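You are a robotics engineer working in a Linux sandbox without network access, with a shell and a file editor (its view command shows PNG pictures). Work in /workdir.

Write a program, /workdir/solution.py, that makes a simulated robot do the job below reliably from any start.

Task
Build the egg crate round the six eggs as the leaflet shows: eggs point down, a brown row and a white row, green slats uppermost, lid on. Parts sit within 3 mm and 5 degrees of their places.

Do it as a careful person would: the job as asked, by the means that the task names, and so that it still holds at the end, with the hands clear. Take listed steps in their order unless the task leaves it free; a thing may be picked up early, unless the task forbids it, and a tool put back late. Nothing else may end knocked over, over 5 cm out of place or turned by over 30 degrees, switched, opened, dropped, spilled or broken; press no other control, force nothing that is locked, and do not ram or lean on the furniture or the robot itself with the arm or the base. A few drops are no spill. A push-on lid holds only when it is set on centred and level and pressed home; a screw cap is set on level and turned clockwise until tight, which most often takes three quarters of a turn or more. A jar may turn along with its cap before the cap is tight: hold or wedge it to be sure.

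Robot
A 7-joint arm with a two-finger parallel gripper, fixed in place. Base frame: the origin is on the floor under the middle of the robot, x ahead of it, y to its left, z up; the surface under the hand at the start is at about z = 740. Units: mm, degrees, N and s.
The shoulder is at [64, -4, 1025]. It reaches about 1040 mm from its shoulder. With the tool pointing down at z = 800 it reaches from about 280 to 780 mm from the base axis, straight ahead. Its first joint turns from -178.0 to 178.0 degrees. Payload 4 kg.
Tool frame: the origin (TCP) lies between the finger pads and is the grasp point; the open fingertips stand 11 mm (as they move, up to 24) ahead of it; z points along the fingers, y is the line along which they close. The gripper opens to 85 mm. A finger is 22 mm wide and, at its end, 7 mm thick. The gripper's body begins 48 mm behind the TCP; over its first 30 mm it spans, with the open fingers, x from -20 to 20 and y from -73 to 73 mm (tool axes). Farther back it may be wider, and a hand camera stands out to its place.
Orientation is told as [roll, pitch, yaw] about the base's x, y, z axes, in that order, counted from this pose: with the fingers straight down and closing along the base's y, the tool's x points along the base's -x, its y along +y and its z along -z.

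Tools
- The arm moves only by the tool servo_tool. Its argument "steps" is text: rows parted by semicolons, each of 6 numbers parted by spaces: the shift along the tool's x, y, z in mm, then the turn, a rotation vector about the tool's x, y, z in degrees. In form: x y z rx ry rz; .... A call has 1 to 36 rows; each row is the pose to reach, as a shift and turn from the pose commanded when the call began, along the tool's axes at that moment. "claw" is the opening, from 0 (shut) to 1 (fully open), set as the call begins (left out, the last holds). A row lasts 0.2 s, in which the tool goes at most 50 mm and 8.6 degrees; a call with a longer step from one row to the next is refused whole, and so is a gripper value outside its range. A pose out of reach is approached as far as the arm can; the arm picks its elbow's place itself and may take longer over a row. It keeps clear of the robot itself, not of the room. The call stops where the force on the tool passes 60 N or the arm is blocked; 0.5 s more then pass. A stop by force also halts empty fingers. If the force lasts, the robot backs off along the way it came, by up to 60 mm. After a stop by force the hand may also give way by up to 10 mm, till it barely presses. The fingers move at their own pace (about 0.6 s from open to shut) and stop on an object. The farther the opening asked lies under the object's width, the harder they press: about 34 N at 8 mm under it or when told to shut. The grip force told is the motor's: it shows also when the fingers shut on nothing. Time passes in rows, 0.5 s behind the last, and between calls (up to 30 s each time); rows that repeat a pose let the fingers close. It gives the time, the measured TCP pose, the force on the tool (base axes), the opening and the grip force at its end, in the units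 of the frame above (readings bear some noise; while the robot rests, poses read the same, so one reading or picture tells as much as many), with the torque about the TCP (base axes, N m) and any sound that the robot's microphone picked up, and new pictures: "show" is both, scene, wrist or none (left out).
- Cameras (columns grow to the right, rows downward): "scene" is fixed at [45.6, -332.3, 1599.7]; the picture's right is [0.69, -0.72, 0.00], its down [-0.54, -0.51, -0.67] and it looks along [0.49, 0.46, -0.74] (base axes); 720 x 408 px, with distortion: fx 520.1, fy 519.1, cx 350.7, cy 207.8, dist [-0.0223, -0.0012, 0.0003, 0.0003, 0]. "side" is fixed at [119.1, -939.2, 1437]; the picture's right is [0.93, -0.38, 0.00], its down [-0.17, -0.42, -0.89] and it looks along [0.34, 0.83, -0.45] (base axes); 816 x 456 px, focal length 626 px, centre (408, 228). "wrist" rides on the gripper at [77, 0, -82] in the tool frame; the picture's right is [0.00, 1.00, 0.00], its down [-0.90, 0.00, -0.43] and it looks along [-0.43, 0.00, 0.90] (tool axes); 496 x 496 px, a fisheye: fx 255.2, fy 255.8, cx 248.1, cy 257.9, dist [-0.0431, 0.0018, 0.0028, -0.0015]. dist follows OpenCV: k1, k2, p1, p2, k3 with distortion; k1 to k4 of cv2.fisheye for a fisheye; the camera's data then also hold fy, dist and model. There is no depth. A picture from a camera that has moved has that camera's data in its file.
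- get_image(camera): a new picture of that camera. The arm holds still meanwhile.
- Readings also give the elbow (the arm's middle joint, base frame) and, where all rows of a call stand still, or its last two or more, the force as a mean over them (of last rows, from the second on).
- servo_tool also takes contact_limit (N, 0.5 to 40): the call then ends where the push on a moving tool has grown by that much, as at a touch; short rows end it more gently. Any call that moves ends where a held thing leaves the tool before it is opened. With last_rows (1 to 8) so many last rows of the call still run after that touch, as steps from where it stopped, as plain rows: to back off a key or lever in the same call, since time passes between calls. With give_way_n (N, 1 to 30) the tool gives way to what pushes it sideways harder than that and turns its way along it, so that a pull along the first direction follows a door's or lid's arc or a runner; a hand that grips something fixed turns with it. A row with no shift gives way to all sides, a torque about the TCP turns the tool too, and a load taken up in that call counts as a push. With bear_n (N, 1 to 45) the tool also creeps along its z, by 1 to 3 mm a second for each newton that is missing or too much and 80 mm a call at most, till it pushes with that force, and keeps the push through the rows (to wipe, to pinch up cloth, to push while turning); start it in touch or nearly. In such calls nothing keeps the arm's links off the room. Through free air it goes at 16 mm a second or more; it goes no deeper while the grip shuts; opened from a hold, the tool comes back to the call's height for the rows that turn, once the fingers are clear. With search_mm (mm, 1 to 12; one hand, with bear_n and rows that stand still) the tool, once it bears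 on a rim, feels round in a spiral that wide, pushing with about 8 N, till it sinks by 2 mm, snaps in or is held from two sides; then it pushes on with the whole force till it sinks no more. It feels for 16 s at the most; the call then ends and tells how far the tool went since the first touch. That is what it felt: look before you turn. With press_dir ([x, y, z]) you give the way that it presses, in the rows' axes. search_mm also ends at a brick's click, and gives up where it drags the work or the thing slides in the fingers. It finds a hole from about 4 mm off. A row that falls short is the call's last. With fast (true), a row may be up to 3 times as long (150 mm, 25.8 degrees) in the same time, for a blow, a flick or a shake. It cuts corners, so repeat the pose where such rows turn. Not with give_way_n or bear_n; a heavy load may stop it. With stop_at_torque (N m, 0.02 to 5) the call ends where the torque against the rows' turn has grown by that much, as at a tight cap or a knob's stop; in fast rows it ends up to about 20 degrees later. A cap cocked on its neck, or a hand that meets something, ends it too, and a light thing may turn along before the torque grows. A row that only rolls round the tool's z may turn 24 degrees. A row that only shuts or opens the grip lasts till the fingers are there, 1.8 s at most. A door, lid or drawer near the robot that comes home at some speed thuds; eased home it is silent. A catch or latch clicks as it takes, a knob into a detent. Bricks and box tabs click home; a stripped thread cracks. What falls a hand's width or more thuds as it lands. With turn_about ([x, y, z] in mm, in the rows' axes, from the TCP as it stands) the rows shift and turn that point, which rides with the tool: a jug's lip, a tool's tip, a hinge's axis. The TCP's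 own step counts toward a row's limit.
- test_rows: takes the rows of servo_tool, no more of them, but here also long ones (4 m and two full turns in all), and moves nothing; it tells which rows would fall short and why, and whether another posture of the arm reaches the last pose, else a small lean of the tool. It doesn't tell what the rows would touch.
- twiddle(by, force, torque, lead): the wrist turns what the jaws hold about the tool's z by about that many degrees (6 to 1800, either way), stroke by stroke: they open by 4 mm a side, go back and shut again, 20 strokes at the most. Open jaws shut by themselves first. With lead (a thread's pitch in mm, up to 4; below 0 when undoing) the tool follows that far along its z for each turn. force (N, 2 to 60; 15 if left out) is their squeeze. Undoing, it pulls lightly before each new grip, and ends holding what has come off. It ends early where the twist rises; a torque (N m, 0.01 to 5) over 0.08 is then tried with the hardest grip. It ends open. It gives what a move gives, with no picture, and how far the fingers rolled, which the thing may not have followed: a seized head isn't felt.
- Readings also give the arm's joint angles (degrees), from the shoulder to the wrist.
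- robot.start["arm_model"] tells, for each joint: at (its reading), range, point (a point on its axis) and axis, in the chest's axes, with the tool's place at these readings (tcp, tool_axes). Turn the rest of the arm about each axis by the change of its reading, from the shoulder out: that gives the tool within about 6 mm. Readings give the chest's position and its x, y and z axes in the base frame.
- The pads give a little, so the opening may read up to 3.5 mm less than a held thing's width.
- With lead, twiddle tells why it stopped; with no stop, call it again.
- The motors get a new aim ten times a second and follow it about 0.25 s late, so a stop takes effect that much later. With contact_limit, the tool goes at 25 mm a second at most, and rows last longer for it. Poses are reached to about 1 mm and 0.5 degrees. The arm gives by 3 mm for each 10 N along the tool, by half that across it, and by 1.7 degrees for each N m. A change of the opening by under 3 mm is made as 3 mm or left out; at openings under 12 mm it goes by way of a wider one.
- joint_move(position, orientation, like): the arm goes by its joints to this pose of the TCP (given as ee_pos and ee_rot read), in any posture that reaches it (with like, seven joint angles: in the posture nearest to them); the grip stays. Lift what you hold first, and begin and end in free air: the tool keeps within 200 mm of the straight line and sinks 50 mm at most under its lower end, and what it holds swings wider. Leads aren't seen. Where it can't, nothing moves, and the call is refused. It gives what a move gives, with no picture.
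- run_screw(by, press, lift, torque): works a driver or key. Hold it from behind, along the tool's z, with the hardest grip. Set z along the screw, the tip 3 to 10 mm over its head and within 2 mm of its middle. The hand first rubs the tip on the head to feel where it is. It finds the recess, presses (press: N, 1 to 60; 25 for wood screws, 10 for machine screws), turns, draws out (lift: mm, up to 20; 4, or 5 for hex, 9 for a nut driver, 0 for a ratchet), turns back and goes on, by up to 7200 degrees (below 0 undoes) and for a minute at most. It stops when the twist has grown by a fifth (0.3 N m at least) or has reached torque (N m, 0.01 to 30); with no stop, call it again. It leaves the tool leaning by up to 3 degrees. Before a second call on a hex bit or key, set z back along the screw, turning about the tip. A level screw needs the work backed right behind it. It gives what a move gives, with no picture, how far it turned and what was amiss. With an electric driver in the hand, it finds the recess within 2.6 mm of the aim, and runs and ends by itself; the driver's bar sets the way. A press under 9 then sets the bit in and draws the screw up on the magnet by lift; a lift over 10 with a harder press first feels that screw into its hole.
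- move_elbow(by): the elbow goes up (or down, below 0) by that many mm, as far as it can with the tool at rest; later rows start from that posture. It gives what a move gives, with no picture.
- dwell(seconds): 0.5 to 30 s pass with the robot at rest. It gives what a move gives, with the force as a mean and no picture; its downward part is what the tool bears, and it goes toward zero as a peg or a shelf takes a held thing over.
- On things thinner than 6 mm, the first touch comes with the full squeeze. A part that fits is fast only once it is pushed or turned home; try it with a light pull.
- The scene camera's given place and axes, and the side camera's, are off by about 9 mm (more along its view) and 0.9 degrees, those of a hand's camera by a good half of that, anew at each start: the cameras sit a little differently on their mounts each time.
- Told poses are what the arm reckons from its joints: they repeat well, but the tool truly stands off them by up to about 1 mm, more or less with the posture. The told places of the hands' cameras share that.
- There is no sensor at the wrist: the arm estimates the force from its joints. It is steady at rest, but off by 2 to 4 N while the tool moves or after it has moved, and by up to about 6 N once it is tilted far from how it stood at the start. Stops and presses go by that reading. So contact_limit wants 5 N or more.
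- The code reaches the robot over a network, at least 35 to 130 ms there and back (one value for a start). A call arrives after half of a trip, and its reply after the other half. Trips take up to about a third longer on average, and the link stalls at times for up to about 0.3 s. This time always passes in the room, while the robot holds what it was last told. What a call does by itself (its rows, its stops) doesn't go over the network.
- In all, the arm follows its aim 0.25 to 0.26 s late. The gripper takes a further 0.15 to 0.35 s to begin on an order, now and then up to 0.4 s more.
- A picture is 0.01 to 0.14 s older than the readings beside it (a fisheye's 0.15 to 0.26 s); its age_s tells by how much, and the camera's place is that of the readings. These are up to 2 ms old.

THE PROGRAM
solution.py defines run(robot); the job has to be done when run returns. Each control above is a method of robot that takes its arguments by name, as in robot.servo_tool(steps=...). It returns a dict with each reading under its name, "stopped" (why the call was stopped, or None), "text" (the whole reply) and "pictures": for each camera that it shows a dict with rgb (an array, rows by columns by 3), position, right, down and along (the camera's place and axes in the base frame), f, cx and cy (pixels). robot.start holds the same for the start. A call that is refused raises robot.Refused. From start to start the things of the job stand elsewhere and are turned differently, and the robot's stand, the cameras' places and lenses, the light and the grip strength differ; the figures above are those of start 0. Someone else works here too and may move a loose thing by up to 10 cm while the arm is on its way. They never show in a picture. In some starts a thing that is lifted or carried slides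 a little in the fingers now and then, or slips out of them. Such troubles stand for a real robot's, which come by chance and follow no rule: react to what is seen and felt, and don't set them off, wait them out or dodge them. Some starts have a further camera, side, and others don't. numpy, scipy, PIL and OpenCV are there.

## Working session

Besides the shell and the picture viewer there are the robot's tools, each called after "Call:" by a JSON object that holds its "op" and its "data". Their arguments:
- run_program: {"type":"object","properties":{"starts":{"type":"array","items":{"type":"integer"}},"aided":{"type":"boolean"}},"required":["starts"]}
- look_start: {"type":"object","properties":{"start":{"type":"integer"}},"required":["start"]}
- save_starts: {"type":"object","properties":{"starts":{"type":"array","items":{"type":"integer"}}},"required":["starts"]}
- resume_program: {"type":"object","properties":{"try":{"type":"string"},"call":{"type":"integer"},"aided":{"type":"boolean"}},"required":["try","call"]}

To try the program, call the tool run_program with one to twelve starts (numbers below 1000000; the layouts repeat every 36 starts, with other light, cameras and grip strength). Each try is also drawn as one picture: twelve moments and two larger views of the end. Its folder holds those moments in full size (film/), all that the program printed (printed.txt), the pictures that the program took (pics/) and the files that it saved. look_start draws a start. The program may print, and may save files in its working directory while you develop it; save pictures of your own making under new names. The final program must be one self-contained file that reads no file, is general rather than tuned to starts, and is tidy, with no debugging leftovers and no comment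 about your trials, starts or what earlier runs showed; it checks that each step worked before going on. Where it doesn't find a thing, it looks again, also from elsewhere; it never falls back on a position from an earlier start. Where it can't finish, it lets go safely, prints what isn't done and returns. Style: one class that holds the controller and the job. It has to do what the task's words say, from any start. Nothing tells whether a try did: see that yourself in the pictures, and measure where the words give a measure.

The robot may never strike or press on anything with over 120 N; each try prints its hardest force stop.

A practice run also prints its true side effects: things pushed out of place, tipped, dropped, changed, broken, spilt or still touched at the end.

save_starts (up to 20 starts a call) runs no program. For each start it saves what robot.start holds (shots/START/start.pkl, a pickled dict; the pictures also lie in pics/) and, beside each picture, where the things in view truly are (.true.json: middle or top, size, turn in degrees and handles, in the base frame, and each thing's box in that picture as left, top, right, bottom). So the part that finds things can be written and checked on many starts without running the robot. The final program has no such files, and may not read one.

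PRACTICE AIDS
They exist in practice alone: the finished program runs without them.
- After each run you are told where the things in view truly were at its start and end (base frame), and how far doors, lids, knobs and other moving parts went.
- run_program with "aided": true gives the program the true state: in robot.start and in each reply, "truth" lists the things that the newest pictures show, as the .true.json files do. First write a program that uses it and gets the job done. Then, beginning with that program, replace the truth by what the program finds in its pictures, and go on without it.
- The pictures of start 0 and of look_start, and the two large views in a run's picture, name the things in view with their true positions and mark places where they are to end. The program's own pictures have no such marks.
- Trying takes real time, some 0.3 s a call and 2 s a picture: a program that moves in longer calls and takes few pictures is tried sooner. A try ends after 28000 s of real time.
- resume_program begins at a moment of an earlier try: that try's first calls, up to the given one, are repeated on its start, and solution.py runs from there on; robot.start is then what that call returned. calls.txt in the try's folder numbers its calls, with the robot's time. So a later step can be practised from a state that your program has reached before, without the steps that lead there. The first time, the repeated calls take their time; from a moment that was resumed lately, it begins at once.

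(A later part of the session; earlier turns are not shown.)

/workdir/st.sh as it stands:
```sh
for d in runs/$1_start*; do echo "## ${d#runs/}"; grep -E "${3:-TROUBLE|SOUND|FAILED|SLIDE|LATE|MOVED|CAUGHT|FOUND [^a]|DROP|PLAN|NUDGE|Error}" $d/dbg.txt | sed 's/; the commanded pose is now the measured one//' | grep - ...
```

```bash
cd /workdir; ls -l --time-style=full-iso runs/027_start*/dbg.txt | cut -c30-; sh st.sh 027 150 | sed -n '/start43/,/start48/p' | grep -v SOUND | sed 's/cam [-0-9.]* //g; s/ t [0-9.]*$//' | awk '!s[substr($0,1,70)]++' | head -120
```

```text
153 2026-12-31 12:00:46.876840142 +0000 runs/027_start41/dbg.txt
267 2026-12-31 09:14:33.752581777 +0000 runs/027_start43/dbg.txt
312 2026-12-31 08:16:38.701246419 +0000 runs/027_start48/dbg.txt
046 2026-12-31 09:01:45.004387068 +0000 runs/027_start50/dbg.txt
## 027_start43
DROP long divider u 0.83 [664. 300. 851.] 102.3
FOUND long divider drop1 0.29/909 [778. 357. 828.] tilt 71 pitch -26 | err [113.6  57.4  54.6] tilt 1
FOUND long divider drop2 0.58/968 [829. 126. 731.] tilt 38 pitch -0 | err [ 69.3  80.9 -31. ] tilt 0
TROUBLE long divider it cannot be gripped where it lies 253.8 [520.2, 79.9, 1029.5]
FOUND long divider drop3 0.60/860 [828. 149. 731.] tilt 148 pitch -0 | err [ 67.9 103.6 -31. ] tilt 0
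NUDGE [-73.33  73.75   0.  ] tilt 15.0
FOUND long divider drop4 0.81/559 [663. 300. 771.] tilt 1 pitch -0 | err [-0.9  0.1 -1.7] tilt 1
PLAN faces w 4/22 (yaw -98 tilt 15 strain 0.56) -> (yaw -90 tilt 15 strain 0.53) [360. 540. 739.] up [0. 0. 1.]
FOUND long divider drop5 0.78/954 [360. 540. 753.] tilt 0 pitch 0 | err [-0.1 -0.4 -0.6] tilt 0
DROP cross divider u 0.12 [711.  76. 849.] 507.2
FOUND cross divider drop6 0.74/597 [730.  82. 759.] tilt 97 pitch -9 | err [-0.2  1.1 -1.9] tilt 99
NUDGE [ -7.73 -11.68   0.  ] tilt 0.0
FOUND cross divider drop7 0.74/624 [723.  72. 760.] tilt 88 pitch -10 | err [-1.1  0.9 -0.4] tilt 88
PLAN edges w 28/37 (yaw -78 tilt 20 strain 0.70) -> (yaw 120 tilt 30 strain 0.56) [372. 227. 748.] up [ 0. -1.  0.]
FOUND cross divider drop8 0.83/691 [361. 220. 741.] tilt 90 pitch 0 | err [-0.2 -0.3 -0.9] tilt 90
PLAN edges w 28/46 (yaw -61 tilt 45 strain 0.53) -> (yaw 150 tilt 45 strain 0.93) [393. 288. 794.] up [-1.  0.  0.]
PLAN faces w 4/22 (yaw -120 tilt 45 strain 0.99) -> (yaw -60 tilt 45 strain 0.99) [360. 300. 739.] up [0. 0. 1.]
TROUBLE cross divider it is not where it lay 772.9 [416.7, 332.4, 810.0]
FOUND cross divider drop9 0.63/689 [451. 268. 741.] tilt 90 pitch 0 | err [-1.6 -1.1 -0.9] tilt 90
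PLAN edges w 28/46 (yaw 150 tilt 30 strain 0.85) -> (yaw 120 tilt 60 strain 0.91) [348. 293. 794.] up [-1.  0.  0.]
PLAN faces w 4/22 (yaw -150 tilt 45 strain 0.88) -> (yaw -60 tilt 45 strain 0.82) [360. 540. 739.] up [0. 0. 1.]
FOUND cross divider drop10 0.75/564 [361. 540. 752.] tilt 1 pitch 1 | err [ 0.5 -0.2 -2.1] tilt 0
DROP cross divider u 0.33 [733. 100. 849.] 969.6
FOUND cross divider drop11 0.75/650 [740.  86. 761.] tilt 94 pitch -0 | err [-0.6  0.3 -1. ] tilt 90
PLAN edges w 28/46 (yaw -108 tilt 30 strain 0.68) -> (yaw 180 tilt 30 strain 0.68) [360. 554. 748.] up [0. 1. 0.]
LATE [ 0.12  0.61  2.52 -0.46 -0.3   0.09] time_s: 1069.9 | ee_pos: [387.7, 382.8, 888.1] | ee_rot: [0.4, 19.7, -118.5] | ft_force: [-1.6, 0.8, -0.5] 
FOUND cross divider drop12 0.73/694 [360. 541. 741.] tilt 90 pitch -0 | err [-0.6  0.1 -0.9] tilt 90
PLAN edges w 28/46 (yaw -180 tilt 45 strain 0.82) -> (yaw -90 tilt 45 strain 0.66) [346. 300. 794.] up [-1.  0.  0.]
PLAN faces w 4/22 (yaw -180 tilt 45 strain 0.65) -> (yaw -60 tilt 45 strain 0.82) [360. 540. 739.] up [0. 0. 1.]
TROUBLE cross divider it is not where it lay 1159.8 [396.4, 298.8, 809.3]
FOUND cross divider drop13 0.20/462 [231. 426. 848.] tilt 37 pitch -14 | err [-130.   187.6  105.8] tilt 90
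FOUND cross divider drop14 0.57/614 [835. 135. 771.] tilt 25 pitch -1 | err [ 183.7 -106.    10.6] tilt 0
PLAN faces w 4/22 (yaw 93 tilt 29 strain 0.66) -> (yaw -120 tilt 15 strain 0.09) [360. 300. 739.] up [0. 0. 1.]
TROUBLE cross divider the fingers missed it 1318.2 [827.8, 126.4, 788.3]
FOUND cross divider drop15 0.57/613 [836. 139. 769.] tilt 25 pitch -1 | err [ 184.6 -101.5    8.7] tilt 0
PLAN faces w 4/22 (yaw 93 tilt 29 strain 0.67) -> (yaw -120 tilt 15 strain 0.15) [360. 300. 739.] up [0. 0. 1.]
TROUBLE cross divider the fingers missed it 1384.3 [827.4, 155.2, 787.7]
FOUND cross divider drop16 0.57/602 [835. 140. 769.] tilt 25 pitch -1 | err [ 184.1 -100.7    9. ] tilt 0
PLAN faces w 4/22 (yaw -87 tilt 25 strain 0.67) -> (yaw -120 tilt 0 strain 0.61) [360. 300. 739.] up [0. 0. 1.]
TROUBLE cross divider the fingers missed it 1450.8 [829.3, 128.4, 785.4]
FOUND cross divider drop17 0.59/620 [846. 109. 758.] tilt 25 pitch -0 | err [ 195.1 -131.9   -1.5] tilt 0
PLAN faces w 4/22 (yaw -87 tilt 25 strain 0.69) -> (yaw -120 tilt 0 strain 0.61) [360. 300. 739.] up [0. 0. 1.]
TROUBLE cross divider the fingers missed it 1518.2 [840.8, 97.4, 774.8]
FOUND cross divider drop18 0.56/600 [847. 130. 757.] tilt 26 pitch 0 | err [ 196.1 -110.5   -2.9] tilt 0
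PLAN faces w 4/22 (yaw 93 tilt 30 strain 0.69) -> (yaw -120 tilt 15 strain 0.09) [360. 300. 739.] up [0. 0. 1.]
TROUBLE cross divider the fingers missed it 1585.7 [837.8, 121.9, 775.7]
FOUND cross divider drop19 0.57/599 [848. 125. 757.] tilt 25 pitch 0 | err [ 197.2 -116.3   -3.4] tilt 0
PLAN faces w 4/22 (yaw -87 tilt 25 strain 0.71) -> (yaw -120 tilt 0 strain 0.61) [360. 300. 739.] up [0. 0. 1.]
TROUBLE cross divider the fingers missed it 1651.7 [841.7, 112.5, 780.1]
FAILED the cross divider could not be set in
DROP brown egg u 0.12 [680. -23. 840.] 1670.0
FOUND brown egg drop20 0.91/142 [687. -68. 776.] tilt 57 pitch -53 | err [-1.4 -0.3  0.2] tilt 60
PLAN faces w 43/59 (yaw 97 tilt 20 strain 0.75) -> (yaw 92 tilt 37 strain 0.75) [687. -63. 748.] up [0. 0. 1.]
FOUND brown egg drop21 0.94/138 [687. -64. 776.] tilt 5 pitch 5 | err [-0.2 -0.6  0.7] tilt 2
DROP brown egg u 0.11 [540. -47. 840.] 1804.2
FOUND brown egg drop22 0.90/145 [541. -46. 787.] tilt 13 pitch -9 | err [-0.5  1.2  0.8] tilt 0
PLAN faces w 44/60 (yaw 152 tilt 10 strain 0.14) -> (yaw 166 tilt 14 strain 0.14) [534. -68. 748.] up [0. 0. 1.]
FOUND brown egg drop23 0.92/141 [536. -68. 776.] tilt 21 pitch -17 | err [-0.2  0.5 -0. ] tilt 23
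PLAN faces w 43/59 (yaw -142 tilt 20 strain 0.27) -> (yaw -147 tilt 10 strain 0.32) [534. -68. 748.] up [0. 0. 1.]
FOUND brown egg drop24 0.89/155 [532. -70. 776.] tilt 8 pitch 8 | err [-0.9  0.6  0.7] tilt 9
DROP brown egg u 0.33 [610.  10. 841.] 1982.6
FOUND brown egg drop25 0.79/98 [563.  33. 771.] tilt 109 pitch -70 | err [-1.4 -0.4 -1.7] tilt 116
PLAN faces w 43/59 (yaw -96 tilt 60 strain 0.95) -> (yaw 92 tilt 49 strain 0.63) [610. -67. 748.] up [0. 0. 1.]
TROUBLE brown egg the fingers missed it 2029.9 [560.7, 12.9, 778.9]
FOUND brown egg drop26 0.87/97 [562.  35. 774.] tilt 116 pitch -64 | err [-0.5 -0.6 -0.7] tilt 120
PLAN faces w 44/60 (yaw 88 tilt 40 strain 0.52) -> (yaw -134 tilt 16 strain 0.36) [586. -82. 776.] up [-1.  0.  0.]
TROUBLE brown egg the fingers missed it 2083.1 [561.5, 26.4, 781.5]
FOUND brown egg drop27 0.87/98 [561.  36. 777.] tilt 122 pitch -54 | err [-1.5  0.2  0.7] tilt 124
PLAN faces w 44/60 (yaw 91 tilt 20 strain 0.58) -> (yaw 105 tilt 13 strain 0.53) [607. -39. 775.] up [-1.  0.  0.]
TROUBLE brown egg the fingers missed it 2133.9 [559.9, 30.0, 785.1]
FOUND brown egg drop28 0.82/107 [559.  37. 775.] tilt 124 pitch -54 | err [-1.8 -0.2  0.4] tilt 124
PLAN faces w 44/60 (yaw -87 tilt 10 strain 0.59) -> (yaw 75 tilt 43 strain 0.54) [596. -92. 776.] up [-1.  0.  0.]
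TROUBLE brown egg the fingers missed it 2183.7 [558.7, 38.0, 791.8]
FOUND brown egg drop29 0.81/107 [559.  37. 776.] tilt 124 pitch 56 | err [-0.2 -0.3  0.2] tilt 127
PLAN faces w 44/60 (yaw -116 tilt 0 strain 0.43) -> (yaw -100 tilt 34 strain 0.49) [608. -39. 776.] up [-1.  0.  0.]
FOUND brown egg drop30 0.84/162 [608. -67. 776.] tilt 85 pitch -85 | err [-1.   0.1  0.8] tilt 84
PLAN faces w 43/59 (yaw 94 tilt 40 strain 0.55) -> (yaw 92 tilt 45 strain 0.85) [609. -67. 748.] up [0. 0. 1.]
FOUND brown egg drop31 0.94/151 [608. -67. 775.] tilt 4 pitch -3 | err [-2.  -0.4  0.5] tilt 3
DROP long plain slat u 0.54 [608. 363. 849.] 2569.3
FOUND long plain slat drop32 0.85/642 [569. 338. 755.] tilt 85 pitch 9 | err [-1.  -0.4 -0.6] tilt 84
PLAN edges w 22/40 (yaw -120 tilt 8 strain 0.49) -> (yaw 180 tilt 15 strain 0.31) [360. 285. 748.] up [ 0. -1.  0.]
FOUND long plain slat drop33 0.65/854 [360. 301. 742.] tilt 90 pitch 0 | err [-0.6 -0.2 -2.9] tilt 100
PLAN edges w 22/40 (yaw -179 tilt 30 strain 0.24) -> (yaw -60 tilt 60 strain 0.91) [373. 548. 822.] up [1. 0. 0.]
PLAN faces w 6/24 (yaw 30 tilt 45 strain 1.00) -> (yaw 120 tilt 45 strain 0.95) [360. 300. 739.] up [0. 0. 1.]
FOUND long plain slat drop34 0.91/916 [362. 297. 754.] tilt 2 pitch -0 | err [ 0.6 -0.9 -0.9] tilt 0
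DROP long plain slat u 0.01 [578. 465. 851.] 2893.1
FOUND long plain slat drop35 0.97/775 [577. 469. 762.] tilt 2 pitch 0 | err [-0.5 -1.3 -1.3] tilt 0
CAUGHT long plain slat 26.99
CAUGHT long plain slat 26.63
TROUBLE long plain slat it does not go down 2979.8 [590.2, 247.8, 821.2]
LATE [ 3.27 -0.09 -1.81 -0.23 -0.3  -0.11] time_s: 2987.9 | ee_pos: [361.1, 536.8, 794.9] | ee_rot: [0.3, 14.5, -59.7] | ft_force: [0.8, 3.7, 4.1] | t
CAUGHT long plain slat 26.8
TROUBLE long plain slat it does not go down 3069.2 [589.8, 248.5, 820.8]
CAUGHT long plain slat 26.45
CAUGHT long plain slat 26.3
CAUGHT long plain slat 26.19
TROUBLE long plain slat it does not go down 3155.6 [589.1, 247.8, 820.5]
CAUGHT long plain slat 27.36
CAUGHT long plain slat 27.11
TROUBLE long plain slat it does not go down 3242.8 [588.7, 248.8, 821.2]
CAUGHT long plain slat 26.31
CAUGHT long plain slat 26.04
CAUGHT long plain slat 25.93
TROUBLE long plain slat it does not go down 3330.1 [588.3, 247.7, 820.0]
CAUGHT long plain slat 26.64
CAUGHT long plain slat 26.59
TROUBLE long plain slat it does not go down 3417.1 [588.3, 250.1, 820.9]
CAUGHT long plain slat 26.96
CAUGHT long plain slat 26.62
CAUGHT long plain slat 26.61
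TROUBLE long plain slat it does not go down 3504.0 [587.6, 251.1, 821.2]
FAILED the long plain slat could not be set in
DROP short plain slat u 0.27 [569. 115. 852.] 3522.0
FOUND short plain slat drop36 0.78/537 [554. 116. 762.] tilt 89 pitch -2 | err [-0.5 -0.2 -0.6] tilt 92
PLAN edges w 22/40 (yaw -136 tilt 17 strain 0.30) -> (yaw 180 tilt 15 strain 0.28) [360. 315. 748.] up [0. 1. 0.]
FOUND short plain slat drop37 0.65/675 [361. 301. 747.] tilt 79 pitch 0 | err [-0.4 -0.9  0.8] tilt 101
PLAN edges w 22/40 (yaw 179 tilt 18 strain 0.31) -> (yaw 180 tilt 15 strain 0.30) [360. 235. 748.] up [0. 1. 0.]
FOUND short plain slat drop38 0.73/683 [359. 219. 747.] tilt 90 pitch 0 | err [-0.8 -0.5 -0.3] tilt 90
PLAN edges w 22/40 (yaw -180 tilt 45 strain 0.53) -> (yaw -30 tilt 45 strain 0.94) [352. 287. 794.] up [1. 0. 0.]
```

```bash
cd /workdir && tail -3 runs/027_start41/dbg.txt | cut -c1-200; sh st.sh 027 135 | sed -n '/start41/,/start43/p' | grep -v -E 'SOUND|CAUGHT' | sed 's/cam [-0-9.]* //g; s/ t [0-9.]*$//; s/strain/s/g' | awk '!s[substr($0,1,70)]++' | head -48
```

```text
  fit 445 view 882 long green slat [ 0. -0. -0. -0. -0.  0.] share 0.87/771
FOUND long green slat drop176 0.87/771 [360. 139. 760.] tilt 0 pitch -0 | err [ 1.1 -0.9 -1.4] tilt 0 t 11809.0
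FOUND at None True
## 027_start41
DROP long divider u 0.38 [652. 415. 850.] 106.0
FOUND long divider drop1 0.89/923 [652. 429. 769.] tilt 6 pitch 5 | err [ 1.9 -2.5 -1.1] tilt 6
PLAN faces w 4/22 (yaw 89 tilt 40 s 0.78) -> (yaw -120 tilt 45 s 0.53) [360. 140. 739.] up [0. 0. 1.]
FOUND long divider drop2 0.70/860 [359. 138. 752.] tilt 2 pitch 0 | err [ 1.2 -1.5 -1.6] tilt 1
PLAN faces w 4/22 (yaw -121 tilt 30 s 0.24) -> (yaw -120 tilt 30 s 0.24) [360. 140. 739.] up [0. 0. 1.]
FOUND long divider drop3 0.73/843 [360. 139. 752.] tilt 1 pitch -0 | err [ 0.8 -1.7 -2.4] tilt 0
PLAN faces w 4/22 (yaw -120 tilt 30 s 0.24) -> (yaw -120 tilt 30 s 0.24) [360. 140. 739.] up [0. 0. 1.]
FOUND long divider drop4 0.68/819 [361. 141. 753.] tilt 1 pitch -0 | err [ 0.5 -1.3 -1.1] tilt 0
FOUND long divider drop5 0.79/842 [360. 139. 753.] tilt 2 pitch -1 | err [ 0.3 -1.5 -1.2] tilt 1
FOUND long divider drop6 0.76/834 [361. 140. 753.] tilt 1 pitch -1 | err [ 1.  -1.9 -0.8] tilt 0
FOUND long divider drop7 0.71/825 [359. 140. 754.] tilt 1 pitch -1 | err [ 0.5 -1.4 -0.5] tilt 0
FOUND long divider drop8 0.70/822 [360. 140. 753.] tilt 2 pitch -1 | err [ 0.4 -1.  -0.7] tilt 0
TROUBLE long divider it does not stay upright 577.5 [158.7, 177.5, 907.7]
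FOUND long divider drop9 0.73/826 [360. 140. 753.] tilt 1 pitch -1 | err [ 0.5 -1.3 -0.9] tilt 0
FOUND long divider drop10 0.72/831 [361. 140. 753.] tilt 1 pitch -1 | err [ 0.9 -1.4 -0.8] tilt 0
FOUND long divider drop11 0.69/816 [360. 140. 753.] tilt 1 pitch -1 | err [ 1.3 -1.2 -0.9] tilt 0
FOUND long divider drop12 0.70/818 [361. 139. 754.] tilt 1 pitch -1 | err [ 0.5 -1.8 -0.5] tilt 0
FOUND long divider drop13 0.69/824 [360. 140. 753.] tilt 1 pitch -1 | err [ 0.4 -1.4 -1.1] tilt 0
FOUND long divider drop14 0.70/857 [361. 139. 752.] tilt 2 pitch 0 | err [ 0.5 -2.4 -1.9] tilt 0
FOUND long divider drop15 0.72/818 [361. 140. 753.] tilt 1 pitch -1 | err [ 0.9 -1.8 -1. ] tilt 0
FOUND long divider drop16 0.75/823 [361. 139. 753.] tilt 1 pitch -1 | err [ 1.2 -1.7 -0.8] tilt 0
TROUBLE long divider it does not stay upright 1033.4 [159.8, 176.0, 907.2]
FOUND long divider drop17 0.73/824 [361. 140. 753.] tilt 2 pitch -1 | err [ 0.8 -1.4 -0.8] tilt 0
FOUND long divider drop18 0.72/825 [360. 140. 753.] tilt 2 pitch -1 | err [ 1.  -1.5 -1.1] tilt 0
FOUND long divider drop19 0.67/844 [361. 140. 754.] tilt 3 pitch -1 | err [ 0.7 -1.3  0.3] tilt 0
FOUND long divider drop20 0.69/820 [360. 139. 753.] tilt 1 pitch -1 | err [ 0.4 -1.7 -0.7] tilt 0
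FOUND long divider drop21 0.72/831 [360. 139. 753.] tilt 1 pitch -1 | err [ 0.3 -1.4 -1.4] tilt 0
FOUND long divider drop22 0.74/826 [361. 140. 753.] tilt 1 pitch -1 | err [ 1.4 -1.6 -1.1] tilt 0
FOUND long divider drop23 0.70/856 [361. 139. 752.] tilt 2 pitch 0 | err [ 0.8 -1.9 -2.2] tilt 0
FOUND long divider drop24 0.70/818 [361. 140. 753.] tilt 1 pitch -1 | err [ 0.2 -1.5 -1.2] tilt 0
TROUBLE long divider it does not stay upright 1492.5 [158.9, 177.1, 907.5]
FOUND long divider drop25 0.71/827 [360. 139. 751.] tilt 2 pitch -0 | err [-0.6 -2.3 -2.9] tilt 0
FOUND long divider drop26 0.70/818 [362. 140. 753.] tilt 1 pitch -1 | err [ 0.7 -1.9 -0.8] tilt 0
FOUND long divider drop27 0.73/822 [361. 139. 752.] tilt 2 pitch -1 | err [ 0.7 -1.  -1.8] tilt 0
FOUND long divider drop28 0.76/818 [361. 139. 753.] tilt 3 pitch -1 | err [ 0.7 -0.8 -0.7] tilt 1
FOUND long divider drop29 0.77/828 [360. 139. 752.] tilt 1 pitch -1 | err [ 1.3 -1.5 -1.8] tilt 0
FOUND long divider drop30 0.71/826 [361. 140. 753.] tilt 1 pitch -1 | err [ 1.1 -1.2 -1.1] tilt 0
FOUND long divider drop31 0.74/832 [361. 139. 753.] tilt 1 pitch -1 | err [ 0.6 -1.6 -0.8] tilt 1
FOUND long divider drop32 0.72/823 [361. 139. 752.] tilt 2 pitch -1 | err [ 0.5 -1.3 -1.6] tilt 0
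TROUBLE long divider it does not stay upright 1947.3 [158.1, 176.5, 908.6]
FOUND long divider drop33 0.71/827 [360. 139. 752.] tilt 2 pitch -1 | err [ 0.1 -1.3 -2.2] tilt 0
FOUND long divider drop34 0.72/820 [361. 140. 753.] tilt 1 pitch -1 | err [ 0.9 -1.5 -0.9] tilt 0
FOUND long divider drop35 0.69/852 [361. 139. 752.] tilt 2 pitch 0 | err [ 0.8 -2.3 -1.6] tilt 0
FOUND long divider drop36 0.76/821 [361. 140. 754.] tilt 2 pitch -1 | err [ 0.6 -1.9 -0.3] tilt 0
FOUND long divider drop37 0.66/829 [360. 139. 753.] tilt 1 pitch -0 | err [ 0.5 -1.2 -1.3] tilt 1
FOUND long divider drop38 0.74/816 [361. 140. 753.] tilt 2 pitch -1 | err [ 0.9 -1.  -0.9] tilt 0
FOUND long divider drop39 0.75/838 [362. 139. 753.] tilt 1 pitch -0 | err [ 1.2 -1.8 -1.4] tilt 0
```

```bash
cd /workdir && sh st.sh 027 135 | sed -n '/start48/,/start50/p' | grep -v -E 'SOUND|CAUGHT' | sed 's/cam [-0-9.]* //g; s/ t [0-9.]*$//; s/strain/s/g' | awk '!s[substr($0,1,70)]++' | head -70
```

```text
## 027_start48
SLIDE long rack [-37.82  -3.66]
DROP long divider u 0.66 [670. 327. 851.] 118.8
FOUND long divider drop1 0.86/811 [656. 322. 771.] tilt 90 pitch -9 | err [ 0.7  0.4 -0.9] tilt 89
PLAN edges w 28/46 (yaw -87 tilt 24 s 0.59) -> (yaw 180 tilt 15 s 0.55) [360. 446. 749.] up [0. 1. 0.]
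FOUND long divider drop2 0.79/994 [360. 459. 742.] tilt 90 pitch 0 | err [ 0.4  0.2 -0.4] tilt 90
PLAN edges w 28/46 (yaw -1 tilt 45 s 0.74) -> (yaw 180 tilt 45 s 0.76) [400. 554. 823.] up [1. 0. 0.]
TROUBLE long divider it has slipped out of the fingers 289.9 [364.0, 514.0, 959.0]
FOUND long divider drop3 0.78/973 [410. 581. 742.] tilt 90 pitch 0 | err [-0.2  0.4 -0.4] tilt 90
PLAN edges w 28/46 (yaw -129 tilt 30 s 0.99) -> (yaw -0 tilt 60 s 0.91) [360. 394. 823.] up [-1.  0.  0.]
PLAN faces w 4/22 (yaw 90 tilt 45 s 0.98) -> (yaw -60 tilt 45 s 0.95) [360. 380. 740.] up [0. 0. 1.]
TROUBLE long divider it is not where it lay 420.4 [359.2, 343.0, 863.5]
FOUND long divider drop4 0.77/991 [451. 381. 742.] tilt 90 pitch -0 | err [-0.   1.2 -0.4] tilt 90
PLAN edges w 28/46 (yaw 1 tilt 30 s 0.86) -> (yaw -60 tilt 60 s 0.91) [372. 547. 823.] up [-1.  0.  0.]
PLAN faces w 4/22 (yaw -150 tilt 45 s 0.98) -> (yaw 120 tilt 45 s 0.63) [360. 380. 740.] up [0. 0. 1.]
FOUND long divider drop5 0.83/940 [360. 381. 752.] tilt 1 pitch -0 | err [ 0.7  1.  -1.6] tilt 1
DROP cross divider u 0.01 [713.  30. 850.] 684.7
FOUND cross divider drop6 0.88/334 [714.  29. 761.] tilt 1 pitch 0 | err [ 0.8  0.7 -1.4] tilt 0
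LATE [ 2.15 -0.24 -4.64 -0.    0.44  0.09] time_s: 738.4 | ee_pos: [607.9, 200.7, 806.3] | ee_rot: [0.0, 15.3, -173.7] | ft_force: [-1.
TROUBLE cross divider the arm is held back 740.5 [608.1, 200.8, 806.1]
DROP brown egg u 0.16 [552. -60. 841.] 814.5
FOUND brown egg drop7 0.93/124 [550. -68. 762.] tilt 62 pitch -52 | err [ 0.1 -0.5  0.5] tilt 61
PLAN faces w 46/62 (yaw -125 tilt 0 s 0.45) -> (yaw 115 tilt 28 s 0.60) [ 544. -143.  776.] up [-1.  0.  0.] 
FOUND brown egg drop8 0.96/164 [ 546. -116.  775.] tilt 84 pitch -77 | err [0.1 0.7 0.2] tilt 84
PLAN faces w 43/59 (yaw 84 tilt 40 s 0.87) -> (yaw 88 tilt 44 s 0.50) [ 545. -115.  748.] up [0. 0. 1.]
TROUBLE brown egg it has slipped out of the fingers 923.8 [548.8, -103.6, 829.5]
FOUND brown egg drop9 0.91/161 [ 547. -114.  775.] tilt 77 pitch -39 | err [0.3 0.7 0.2] tilt 78
PLAN faces w 43/59 (yaw -94 tilt 40 s 0.54) -> (yaw 88 tilt 37 s 0.86) [ 545. -116.  748.] up [0. 0. 1.]
FOUND brown egg drop10 0.97/148 [ 545. -117.  775.] tilt 0 pitch -0 | err [-0.2  0.   0.4] tilt 2
DROP white egg u 0.58 [640.  18. 843.] 1197.9
FOUND white egg drop11 0.98/180 [776.  57. 762.] tilt 84 pitch -69 | err [ 165.  -116.3  -13.3] tilt 0
PLAN faces w 43/59 (yaw 128 tilt 30 s 0.63) -> (yaw -121 tilt 54 s 0.88) [ 619. -195.  748.] up [0. 0. 1.] t
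FOUND white egg drop12 0.97/143 [ 619. -195.  776.] tilt 4 pitch 1 | err [75.6 -0.8  0.1] tilt 6
DROP white egg u 0.15 [ 555. -155.  840.] 1332.8
FOUND white egg drop13 0.97/166 [ 599. -177.  779.] tilt 73 pitch -56 | err [ 0.  -0.   0.3] tilt 74
PLAN faces w 43/59 (yaw -140 tilt 30 s 0.76) -> (yaw -121 tilt 43 s 0.87) [ 542. -193.  748.] up [0. 0. 1.] 
FOUND white egg drop14 0.98/145 [ 542. -193.  777.] tilt 4 pitch -2 | err [ 0.3 -0.4  0.7] tilt 2
DROP short plain slat u 0.31 [534. 105. 851.] 1619.1
FOUND short plain slat drop15 0.89/685 [469. 153. 743.] tilt 90 pitch 0 | err [ 1.2 -0.4 -0.4] tilt 90
PLAN edges w 22/40 (yaw -99 tilt 30 s 0.33) -> (yaw 180 tilt 60 s 0.91) [400. 555. 794.] up [1. 0. 0.]
PLAN faces w 6/24 (yaw 90 tilt 45 s 0.99) -> (yaw 120 tilt 45 s 0.95) [360. 380. 740.] up [0. 0. 1.]
TROUBLE short plain slat it has slipped out of the fingers 1757.7 [350.7, 399.0, 942.5]
FOUND short plain slat drop16 0.84/669 [310. 467. 755.] tilt 1 pitch 0 | err [-0.2  0.3 -0.5] tilt 0
DROP long green slat u 0.31 [650. 425. 852.] 1906.9
FOUND long green slat drop17 0.88/809 [635. 426. 760.] tilt 90 pitch -6 | err [-0.4 -0.3  0.6] tilt 90
PLAN edges w 22/40 (yaw -89 tilt 24 s 0.66) -> (yaw 180 tilt 30 s 0.66) [400. 525. 749.] up [ 0. -1.  0.]
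TROUBLE long green slat it has slipped out of the fingers 1985.3 [389.4, 538.6, 960.5]
FOUND long green slat drop18 0.94/936 [379. 534. 743.] tilt 90 pitch -0 | err [ 0.2  1.1 -0.4] tilt 90
PLAN edges w 22/40 (yaw 6 tilt 45 s 0.75) -> (yaw -60 tilt 45 s 0.75) [413. 548. 822.] up [-1.  0.  0.]
PLAN faces w 6/24 (yaw -150 tilt 45 s 0.92) -> (yaw 120 tilt 45 s 0.60) [360. 380. 740.] up [0. 0. 1.]
FOUND long green slat drop19 0.95/901 [360. 380. 755.] tilt 2 pitch -0 | err [ 0.3  0.2 -0.1] tilt 180
DROP short green slat u 0.87 [616. 275. 851.] 2241.9
FOUND short green slat drop20 0.96/168 [627. 261. 783.] tilt 28 pitch 2 | err [ 0.2  0.1 -0.6] tilt 31
TROUBLE short green slat it cannot be gripped where it lies 2297.9 [520.1, 79.6, 1029.5]
FOUND short green slat drop21 0.92/194 [627. 261. 784.] tilt 28 pitch 2 | err [-0.4  0.3 -0.4] tilt 31
TROUBLE short green slat it cannot be gripped where it lies 2348.3 [520.3, 79.9, 1030.0]
FOUND short green slat drop22 0.93/182 [627. 261. 784.] tilt 28 pitch 2 | err [-0.2  0.1 -0.4] tilt 31
TROUBLE short green slat it cannot be gripped where it lies 2398.9 [520.0, 79.4, 1029.6]
FOUND short green slat drop23 0.93/188 [627. 261. 784.] tilt 28 pitch 2 | err [-0.4  0.  -0.5] tilt 31
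TROUBLE short green slat it cannot be gripped where it lies 2449.4 [519.8, 79.3, 1029.8]
FOUND short green slat drop24 0.90/189 [628. 261. 783.] tilt 28 pitch 2 | err [ 0.5  0.1 -0.6] tilt 31
TROUBLE short green slat it cannot be gripped where it lies 2499.8 [520.1, 79.6, 1029.5]
FOUND short green slat drop25 0.91/188 [627. 261. 784.] tilt 28 pitch 2 | err [ 0.2  0.1 -0.4] tilt 31
TROUBLE short green slat it cannot be gripped where it lies 2550.3 [519.9, 79.6, 1029.9]
FOUND short green slat drop26 0.92/184 [627. 261. 783.] tilt 29 pitch 2 | err [-0.1  0.3 -0.7] tilt 31
TROUBLE short green slat it cannot be gripped where it lies 2600.7 [520.3, 79.7, 1029.4]
FAILED the short green slat could not be set in
TROUBLE short green slat it does not go down 2662.1 [637.4, 147.8, 830.6]
SLIDE lid (np.float64(-230.0), 10) [726.57 707.47 738.79] 172.28 35.0
MOVED lid 14.01 [500.02 713.18 738.06] 2753.0
```

```bash
cd /workdir && sh st.sh 027 135 | sed -n '/start50/,$p' | grep -v -E 'SOUND|CAUGHT' | sed 's/cam [-0-9.]* //g; s/ t [0-9.]*$//; s/strain/s/g' | awk '!s[substr($0,1,70)]++' | head -40;  sh st.sh 027 420 | sed -n '/start50/,$p' | grep -A12 'DROP short plain' | sed 's/cam [-0-9.]* //g; s/ t [0-9.]*$//; s/strain/s/g; s/ft_force.*joint angles/J/' | cut -c1-330
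```

```text
## 027_start50
DROP long divider u 0.07 [706. 447. 850.] 103.1
FOUND long divider drop1 0.43/1001 [809. 391. 752.] tilt 48 pitch -0 | err [ 53.  -49.4  10.5] tilt 90
FOUND long divider drop2 0.24/914 [930. 257. 815.] tilt 153 pitch -25 | err [ 174.1 -182.9   73.3] tilt 90
FOUND long divider drop3 0.44/842 [601. 825. 806.] tilt 57 pitch -0 | err [-155.1  385.2   64.4] tilt 90
FOUND long divider drop4 0.53/879 [800. 355. 743.] tilt 160 pitch -0 | err [ 44.3 -85.4   1.2] tilt 90
PLAN faces w 4/22 (yaw -91 tilt 48 s 0.79) -> (yaw 120 tilt 45 s 0.53) [367. 128. 822.] up [-1.  0.  0.]
TROUBLE long divider the fingers missed it 384.2 [788.8, 357.6, 770.0]
FOUND long divider drop5 0.54/859 [816. 338. 733.] tilt 156 pitch 0 | err [  60.  -101.7   -8.7] tilt 90
NUDGE [-38.97   1.56   0.  ] tilt 30.0
LATE [-0.1   2.64  2.05 -0.23 -0.01  0.1 ] time_s: 450.6 | ee_pos: [815.9, 335.7, 796.1] | ee_rot: [0.2, 30.0, 177.6] | ft_force: [-0.3
FOUND long divider drop6 0.50/1002 [849. 396. 753.] tilt 47 pitch 0 | err [ 92.8 -44.2  11.3] tilt 90
NUDGE [-63.79   5.17   0.  ] tilt 45.0
LATE [ 0.96  2.38  1.35 -0.25 -0.13  0.24] time_s: 545.3 | ee_pos: [844.5, 393.8, 813.6] | ee_rot: [0.0, 44.9, 175.0] | ft_force: [0.4,
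LATE [ 0.79  2.08  1.22 -0.02 -0.01  0.  ] time_s: 557.6 | ee_pos: [783.5, 395.5, 875.2] | ee_rot: [0.1, 45.1, 175.4] | ft_force: [0.4,
FOUND long divider drop7 0.48/1010 [856. 336. 751.] tilt 44 pitch 0 | err [ 100.2 -103.9    8.8] tilt 90
FOUND long divider drop8 0.65/855 [821. 168. 758.] tilt 151 pitch 0 | err [ 74.9 124.3  -3.9] tilt 0
PLAN faces w 4/22 (yaw 84 tilt 52 s 0.74) -> (yaw -30 tilt 45 s 0.79) [372. 533. 822.] up [-1.  0.  0.]
TROUBLE long divider the fingers missed it 722.7 [810.1, 173.2, 774.3]
FOUND long divider drop9 0.62/863 [824. 179. 757.] tilt 150 pitch 0 | err [ 78.  135.4  -4.6] tilt 0
TROUBLE long divider the fingers missed it 792.5 [811.2, 159.0, 772.5]
LATE [-0.49  1.35  2.34 -0.16 -0.44  0.02] time_s: 803.4 | ee_pos: [532.9, 415.4, 951.2] | ee_rot: [0.2, 19.6, -139.2] | ft_force: [-0.
FOUND long divider drop10 0.59/853 [824. 148. 757.] tilt 150 pitch 0 | err [ 77.7 104.4  -5.1] tilt 0
PLAN faces w 4/22 (yaw 84 tilt 42 s 0.69) -> (yaw -30 tilt 60 s 0.91) [372. 453. 822.] up [-1.  0.  0.]
TROUBLE long divider the fingers missed it 864.2 [811.9, 159.3, 772.9]
FOUND long divider drop11 0.65/849 [839. 179. 733.] tilt 148 pitch 0 | err [ 92.8 134.7 -29.3] tilt 0
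NUDGE [-41.26  48.93   0.  ] tilt 30.0
LATE [ 2.11  0.26 -2.4  -0.37  0.55  0.19] time_s: 928.5 | ee_pos: [838.5, 178.5, 799.9] | ee_rot: [0.3, 30.5, 174.9] | ft_force: [-2.8
FOUND long divider drop12 0.48/873 [865. 145. 737.] tilt 136 pitch -0 | err [119.1 101.1 -25.5] tilt 0
TROUBLE long divider it cannot be gripped where it lies 1012.0 [519.5, 79.9, 1028.9]
FOUND long divider drop13 0.57/885 [850. 162. 759.] tilt 154 pitch -0 | err [104.2 117.7  -3.3] tilt 0
PLAN faces w 4/22 (yaw 89 tilt 51 s 0.85) -> (yaw 150 tilt 45 s 0.84) [348. 467. 822.] up [1. 0. 0.]
TROUBLE long divider the fingers missed it 1082.4 [841.6, 163.3, 774.2]
FOUND long divider drop14 0.61/885 [853. 170. 760.] tilt 154 pitch -0 | err [106.8 126.1  -1.6] tilt 0
PLAN faces w 4/22 (yaw -90 tilt 51 s 0.86) -> (yaw -90 tilt 45 s 0.53) [360. 154. 822.] up [1. 0. 0.]
TROUBLE long divider the fingers missed it 1152.4 [845.2, 174.1, 777.5]
FAILED the long divider could not be set in
TROUBLE cross divider it does not sit in the fingers as it should 1203.1 [578.1, 204.0, 807.1]
DROP long plain slat u 0.56 [599. 359. 851.] 1662.2
FOUND long plain slat drop15 0.78/604 [595. 355. 770.] tilt 1 pitch 0 | err [-0.6  0.7 -1.9] tilt 13
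DROP short plain slat u 0.27 [545. 108. 851.] 4888.5
FOUND short plain slat drop71 0.81/622 [547.  76. 759.] tilt 83 pitch 8 | err [ 1.8 -0.2 -2. ] tilt 80
NUDGE [-13.89   1.79   0.  ] tilt 0.0
FOUND short plain slat drop72 0.84/596 [535.  76. 761.] tilt 89 pitch 11 | err [ 1.4 -0.1 -1. ] tilt 89
PLAN edges w 22/31 (yaw -97 tilt 19 s 0.46) -> (yaw 180 tilt 30 s 0.24) [360. 155. 748.] up [0. 1. 0.]
FOUND short plain slat drop73 0.83/667 [360. 141. 742.] tilt 90 pitch 0 | err [ 0.8  0.7 -1. ] tilt 90
PLAN edges w 22/40 (yaw 179 tilt 30 s 0.24) -> (yaw 120 tilt 60 s 0.96) [347. 292. 793.] up [1. 0. 0.]
LATE [ 5.52 -0.75 -3.35 -0.01  0.6   0.34] time_s: 5114.6 | ee_pos: [348.5, 321.4, 829.6] | ee_rot: [-0.7, 60.9, 119.2] | J: [80.3, 62.6, 11.1, 77.5, 31.6, 87.4, -147.0] | elbow: [128.0, 368.1, 1217.0] | joints allow a turn about the tool's z of: [80.0, -340.0] | chest position: [-0.2, -0.1, 1024.8] | chest 
TROUBLE short plain slat the arm is held back 5116.8 [348.6, 321.4, 829.6]
LATE short time_s: 5129.0 | ee_pos: [392.0, 138.5, 836.7] | ee_rot: [-75.4, -9.2, -105.8] | J: [-8.5, 80.6, -36.8, 59.5, -0.9, 113.6, 42.3] | elbow: [469.0, -68.0, 1097.0] | out of reach, approached as far as the arm can: row 31 (row 31: joint 6 at its end (1 is at the shoulder); short by 6.0 mm and 5.0 degr
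TROUBLE short plain slat the arm fell short 5129.0 [392.0, 138.5, 836.7]
LATE short time_s: 5130.2 | ee_pos: [392.7, 139.9, 843.4] | ee_rot: [-77.7, -10.0, -105.3] | J: [-8.1, 81.5, -37.0, 58.0, -1.9, 116.0, 41.0] | elbow: [470.9, -64.9, 1090.9] | out of reach, approached as far as the arm can: row 2 (row 2: joint 6 at its end (1 is at the shoulder); short by 5.0 mm and 1.0 degree
TROUBLE short plain slat the arm fell short 5130.2 [392.7, 139.9, 843.4]
```

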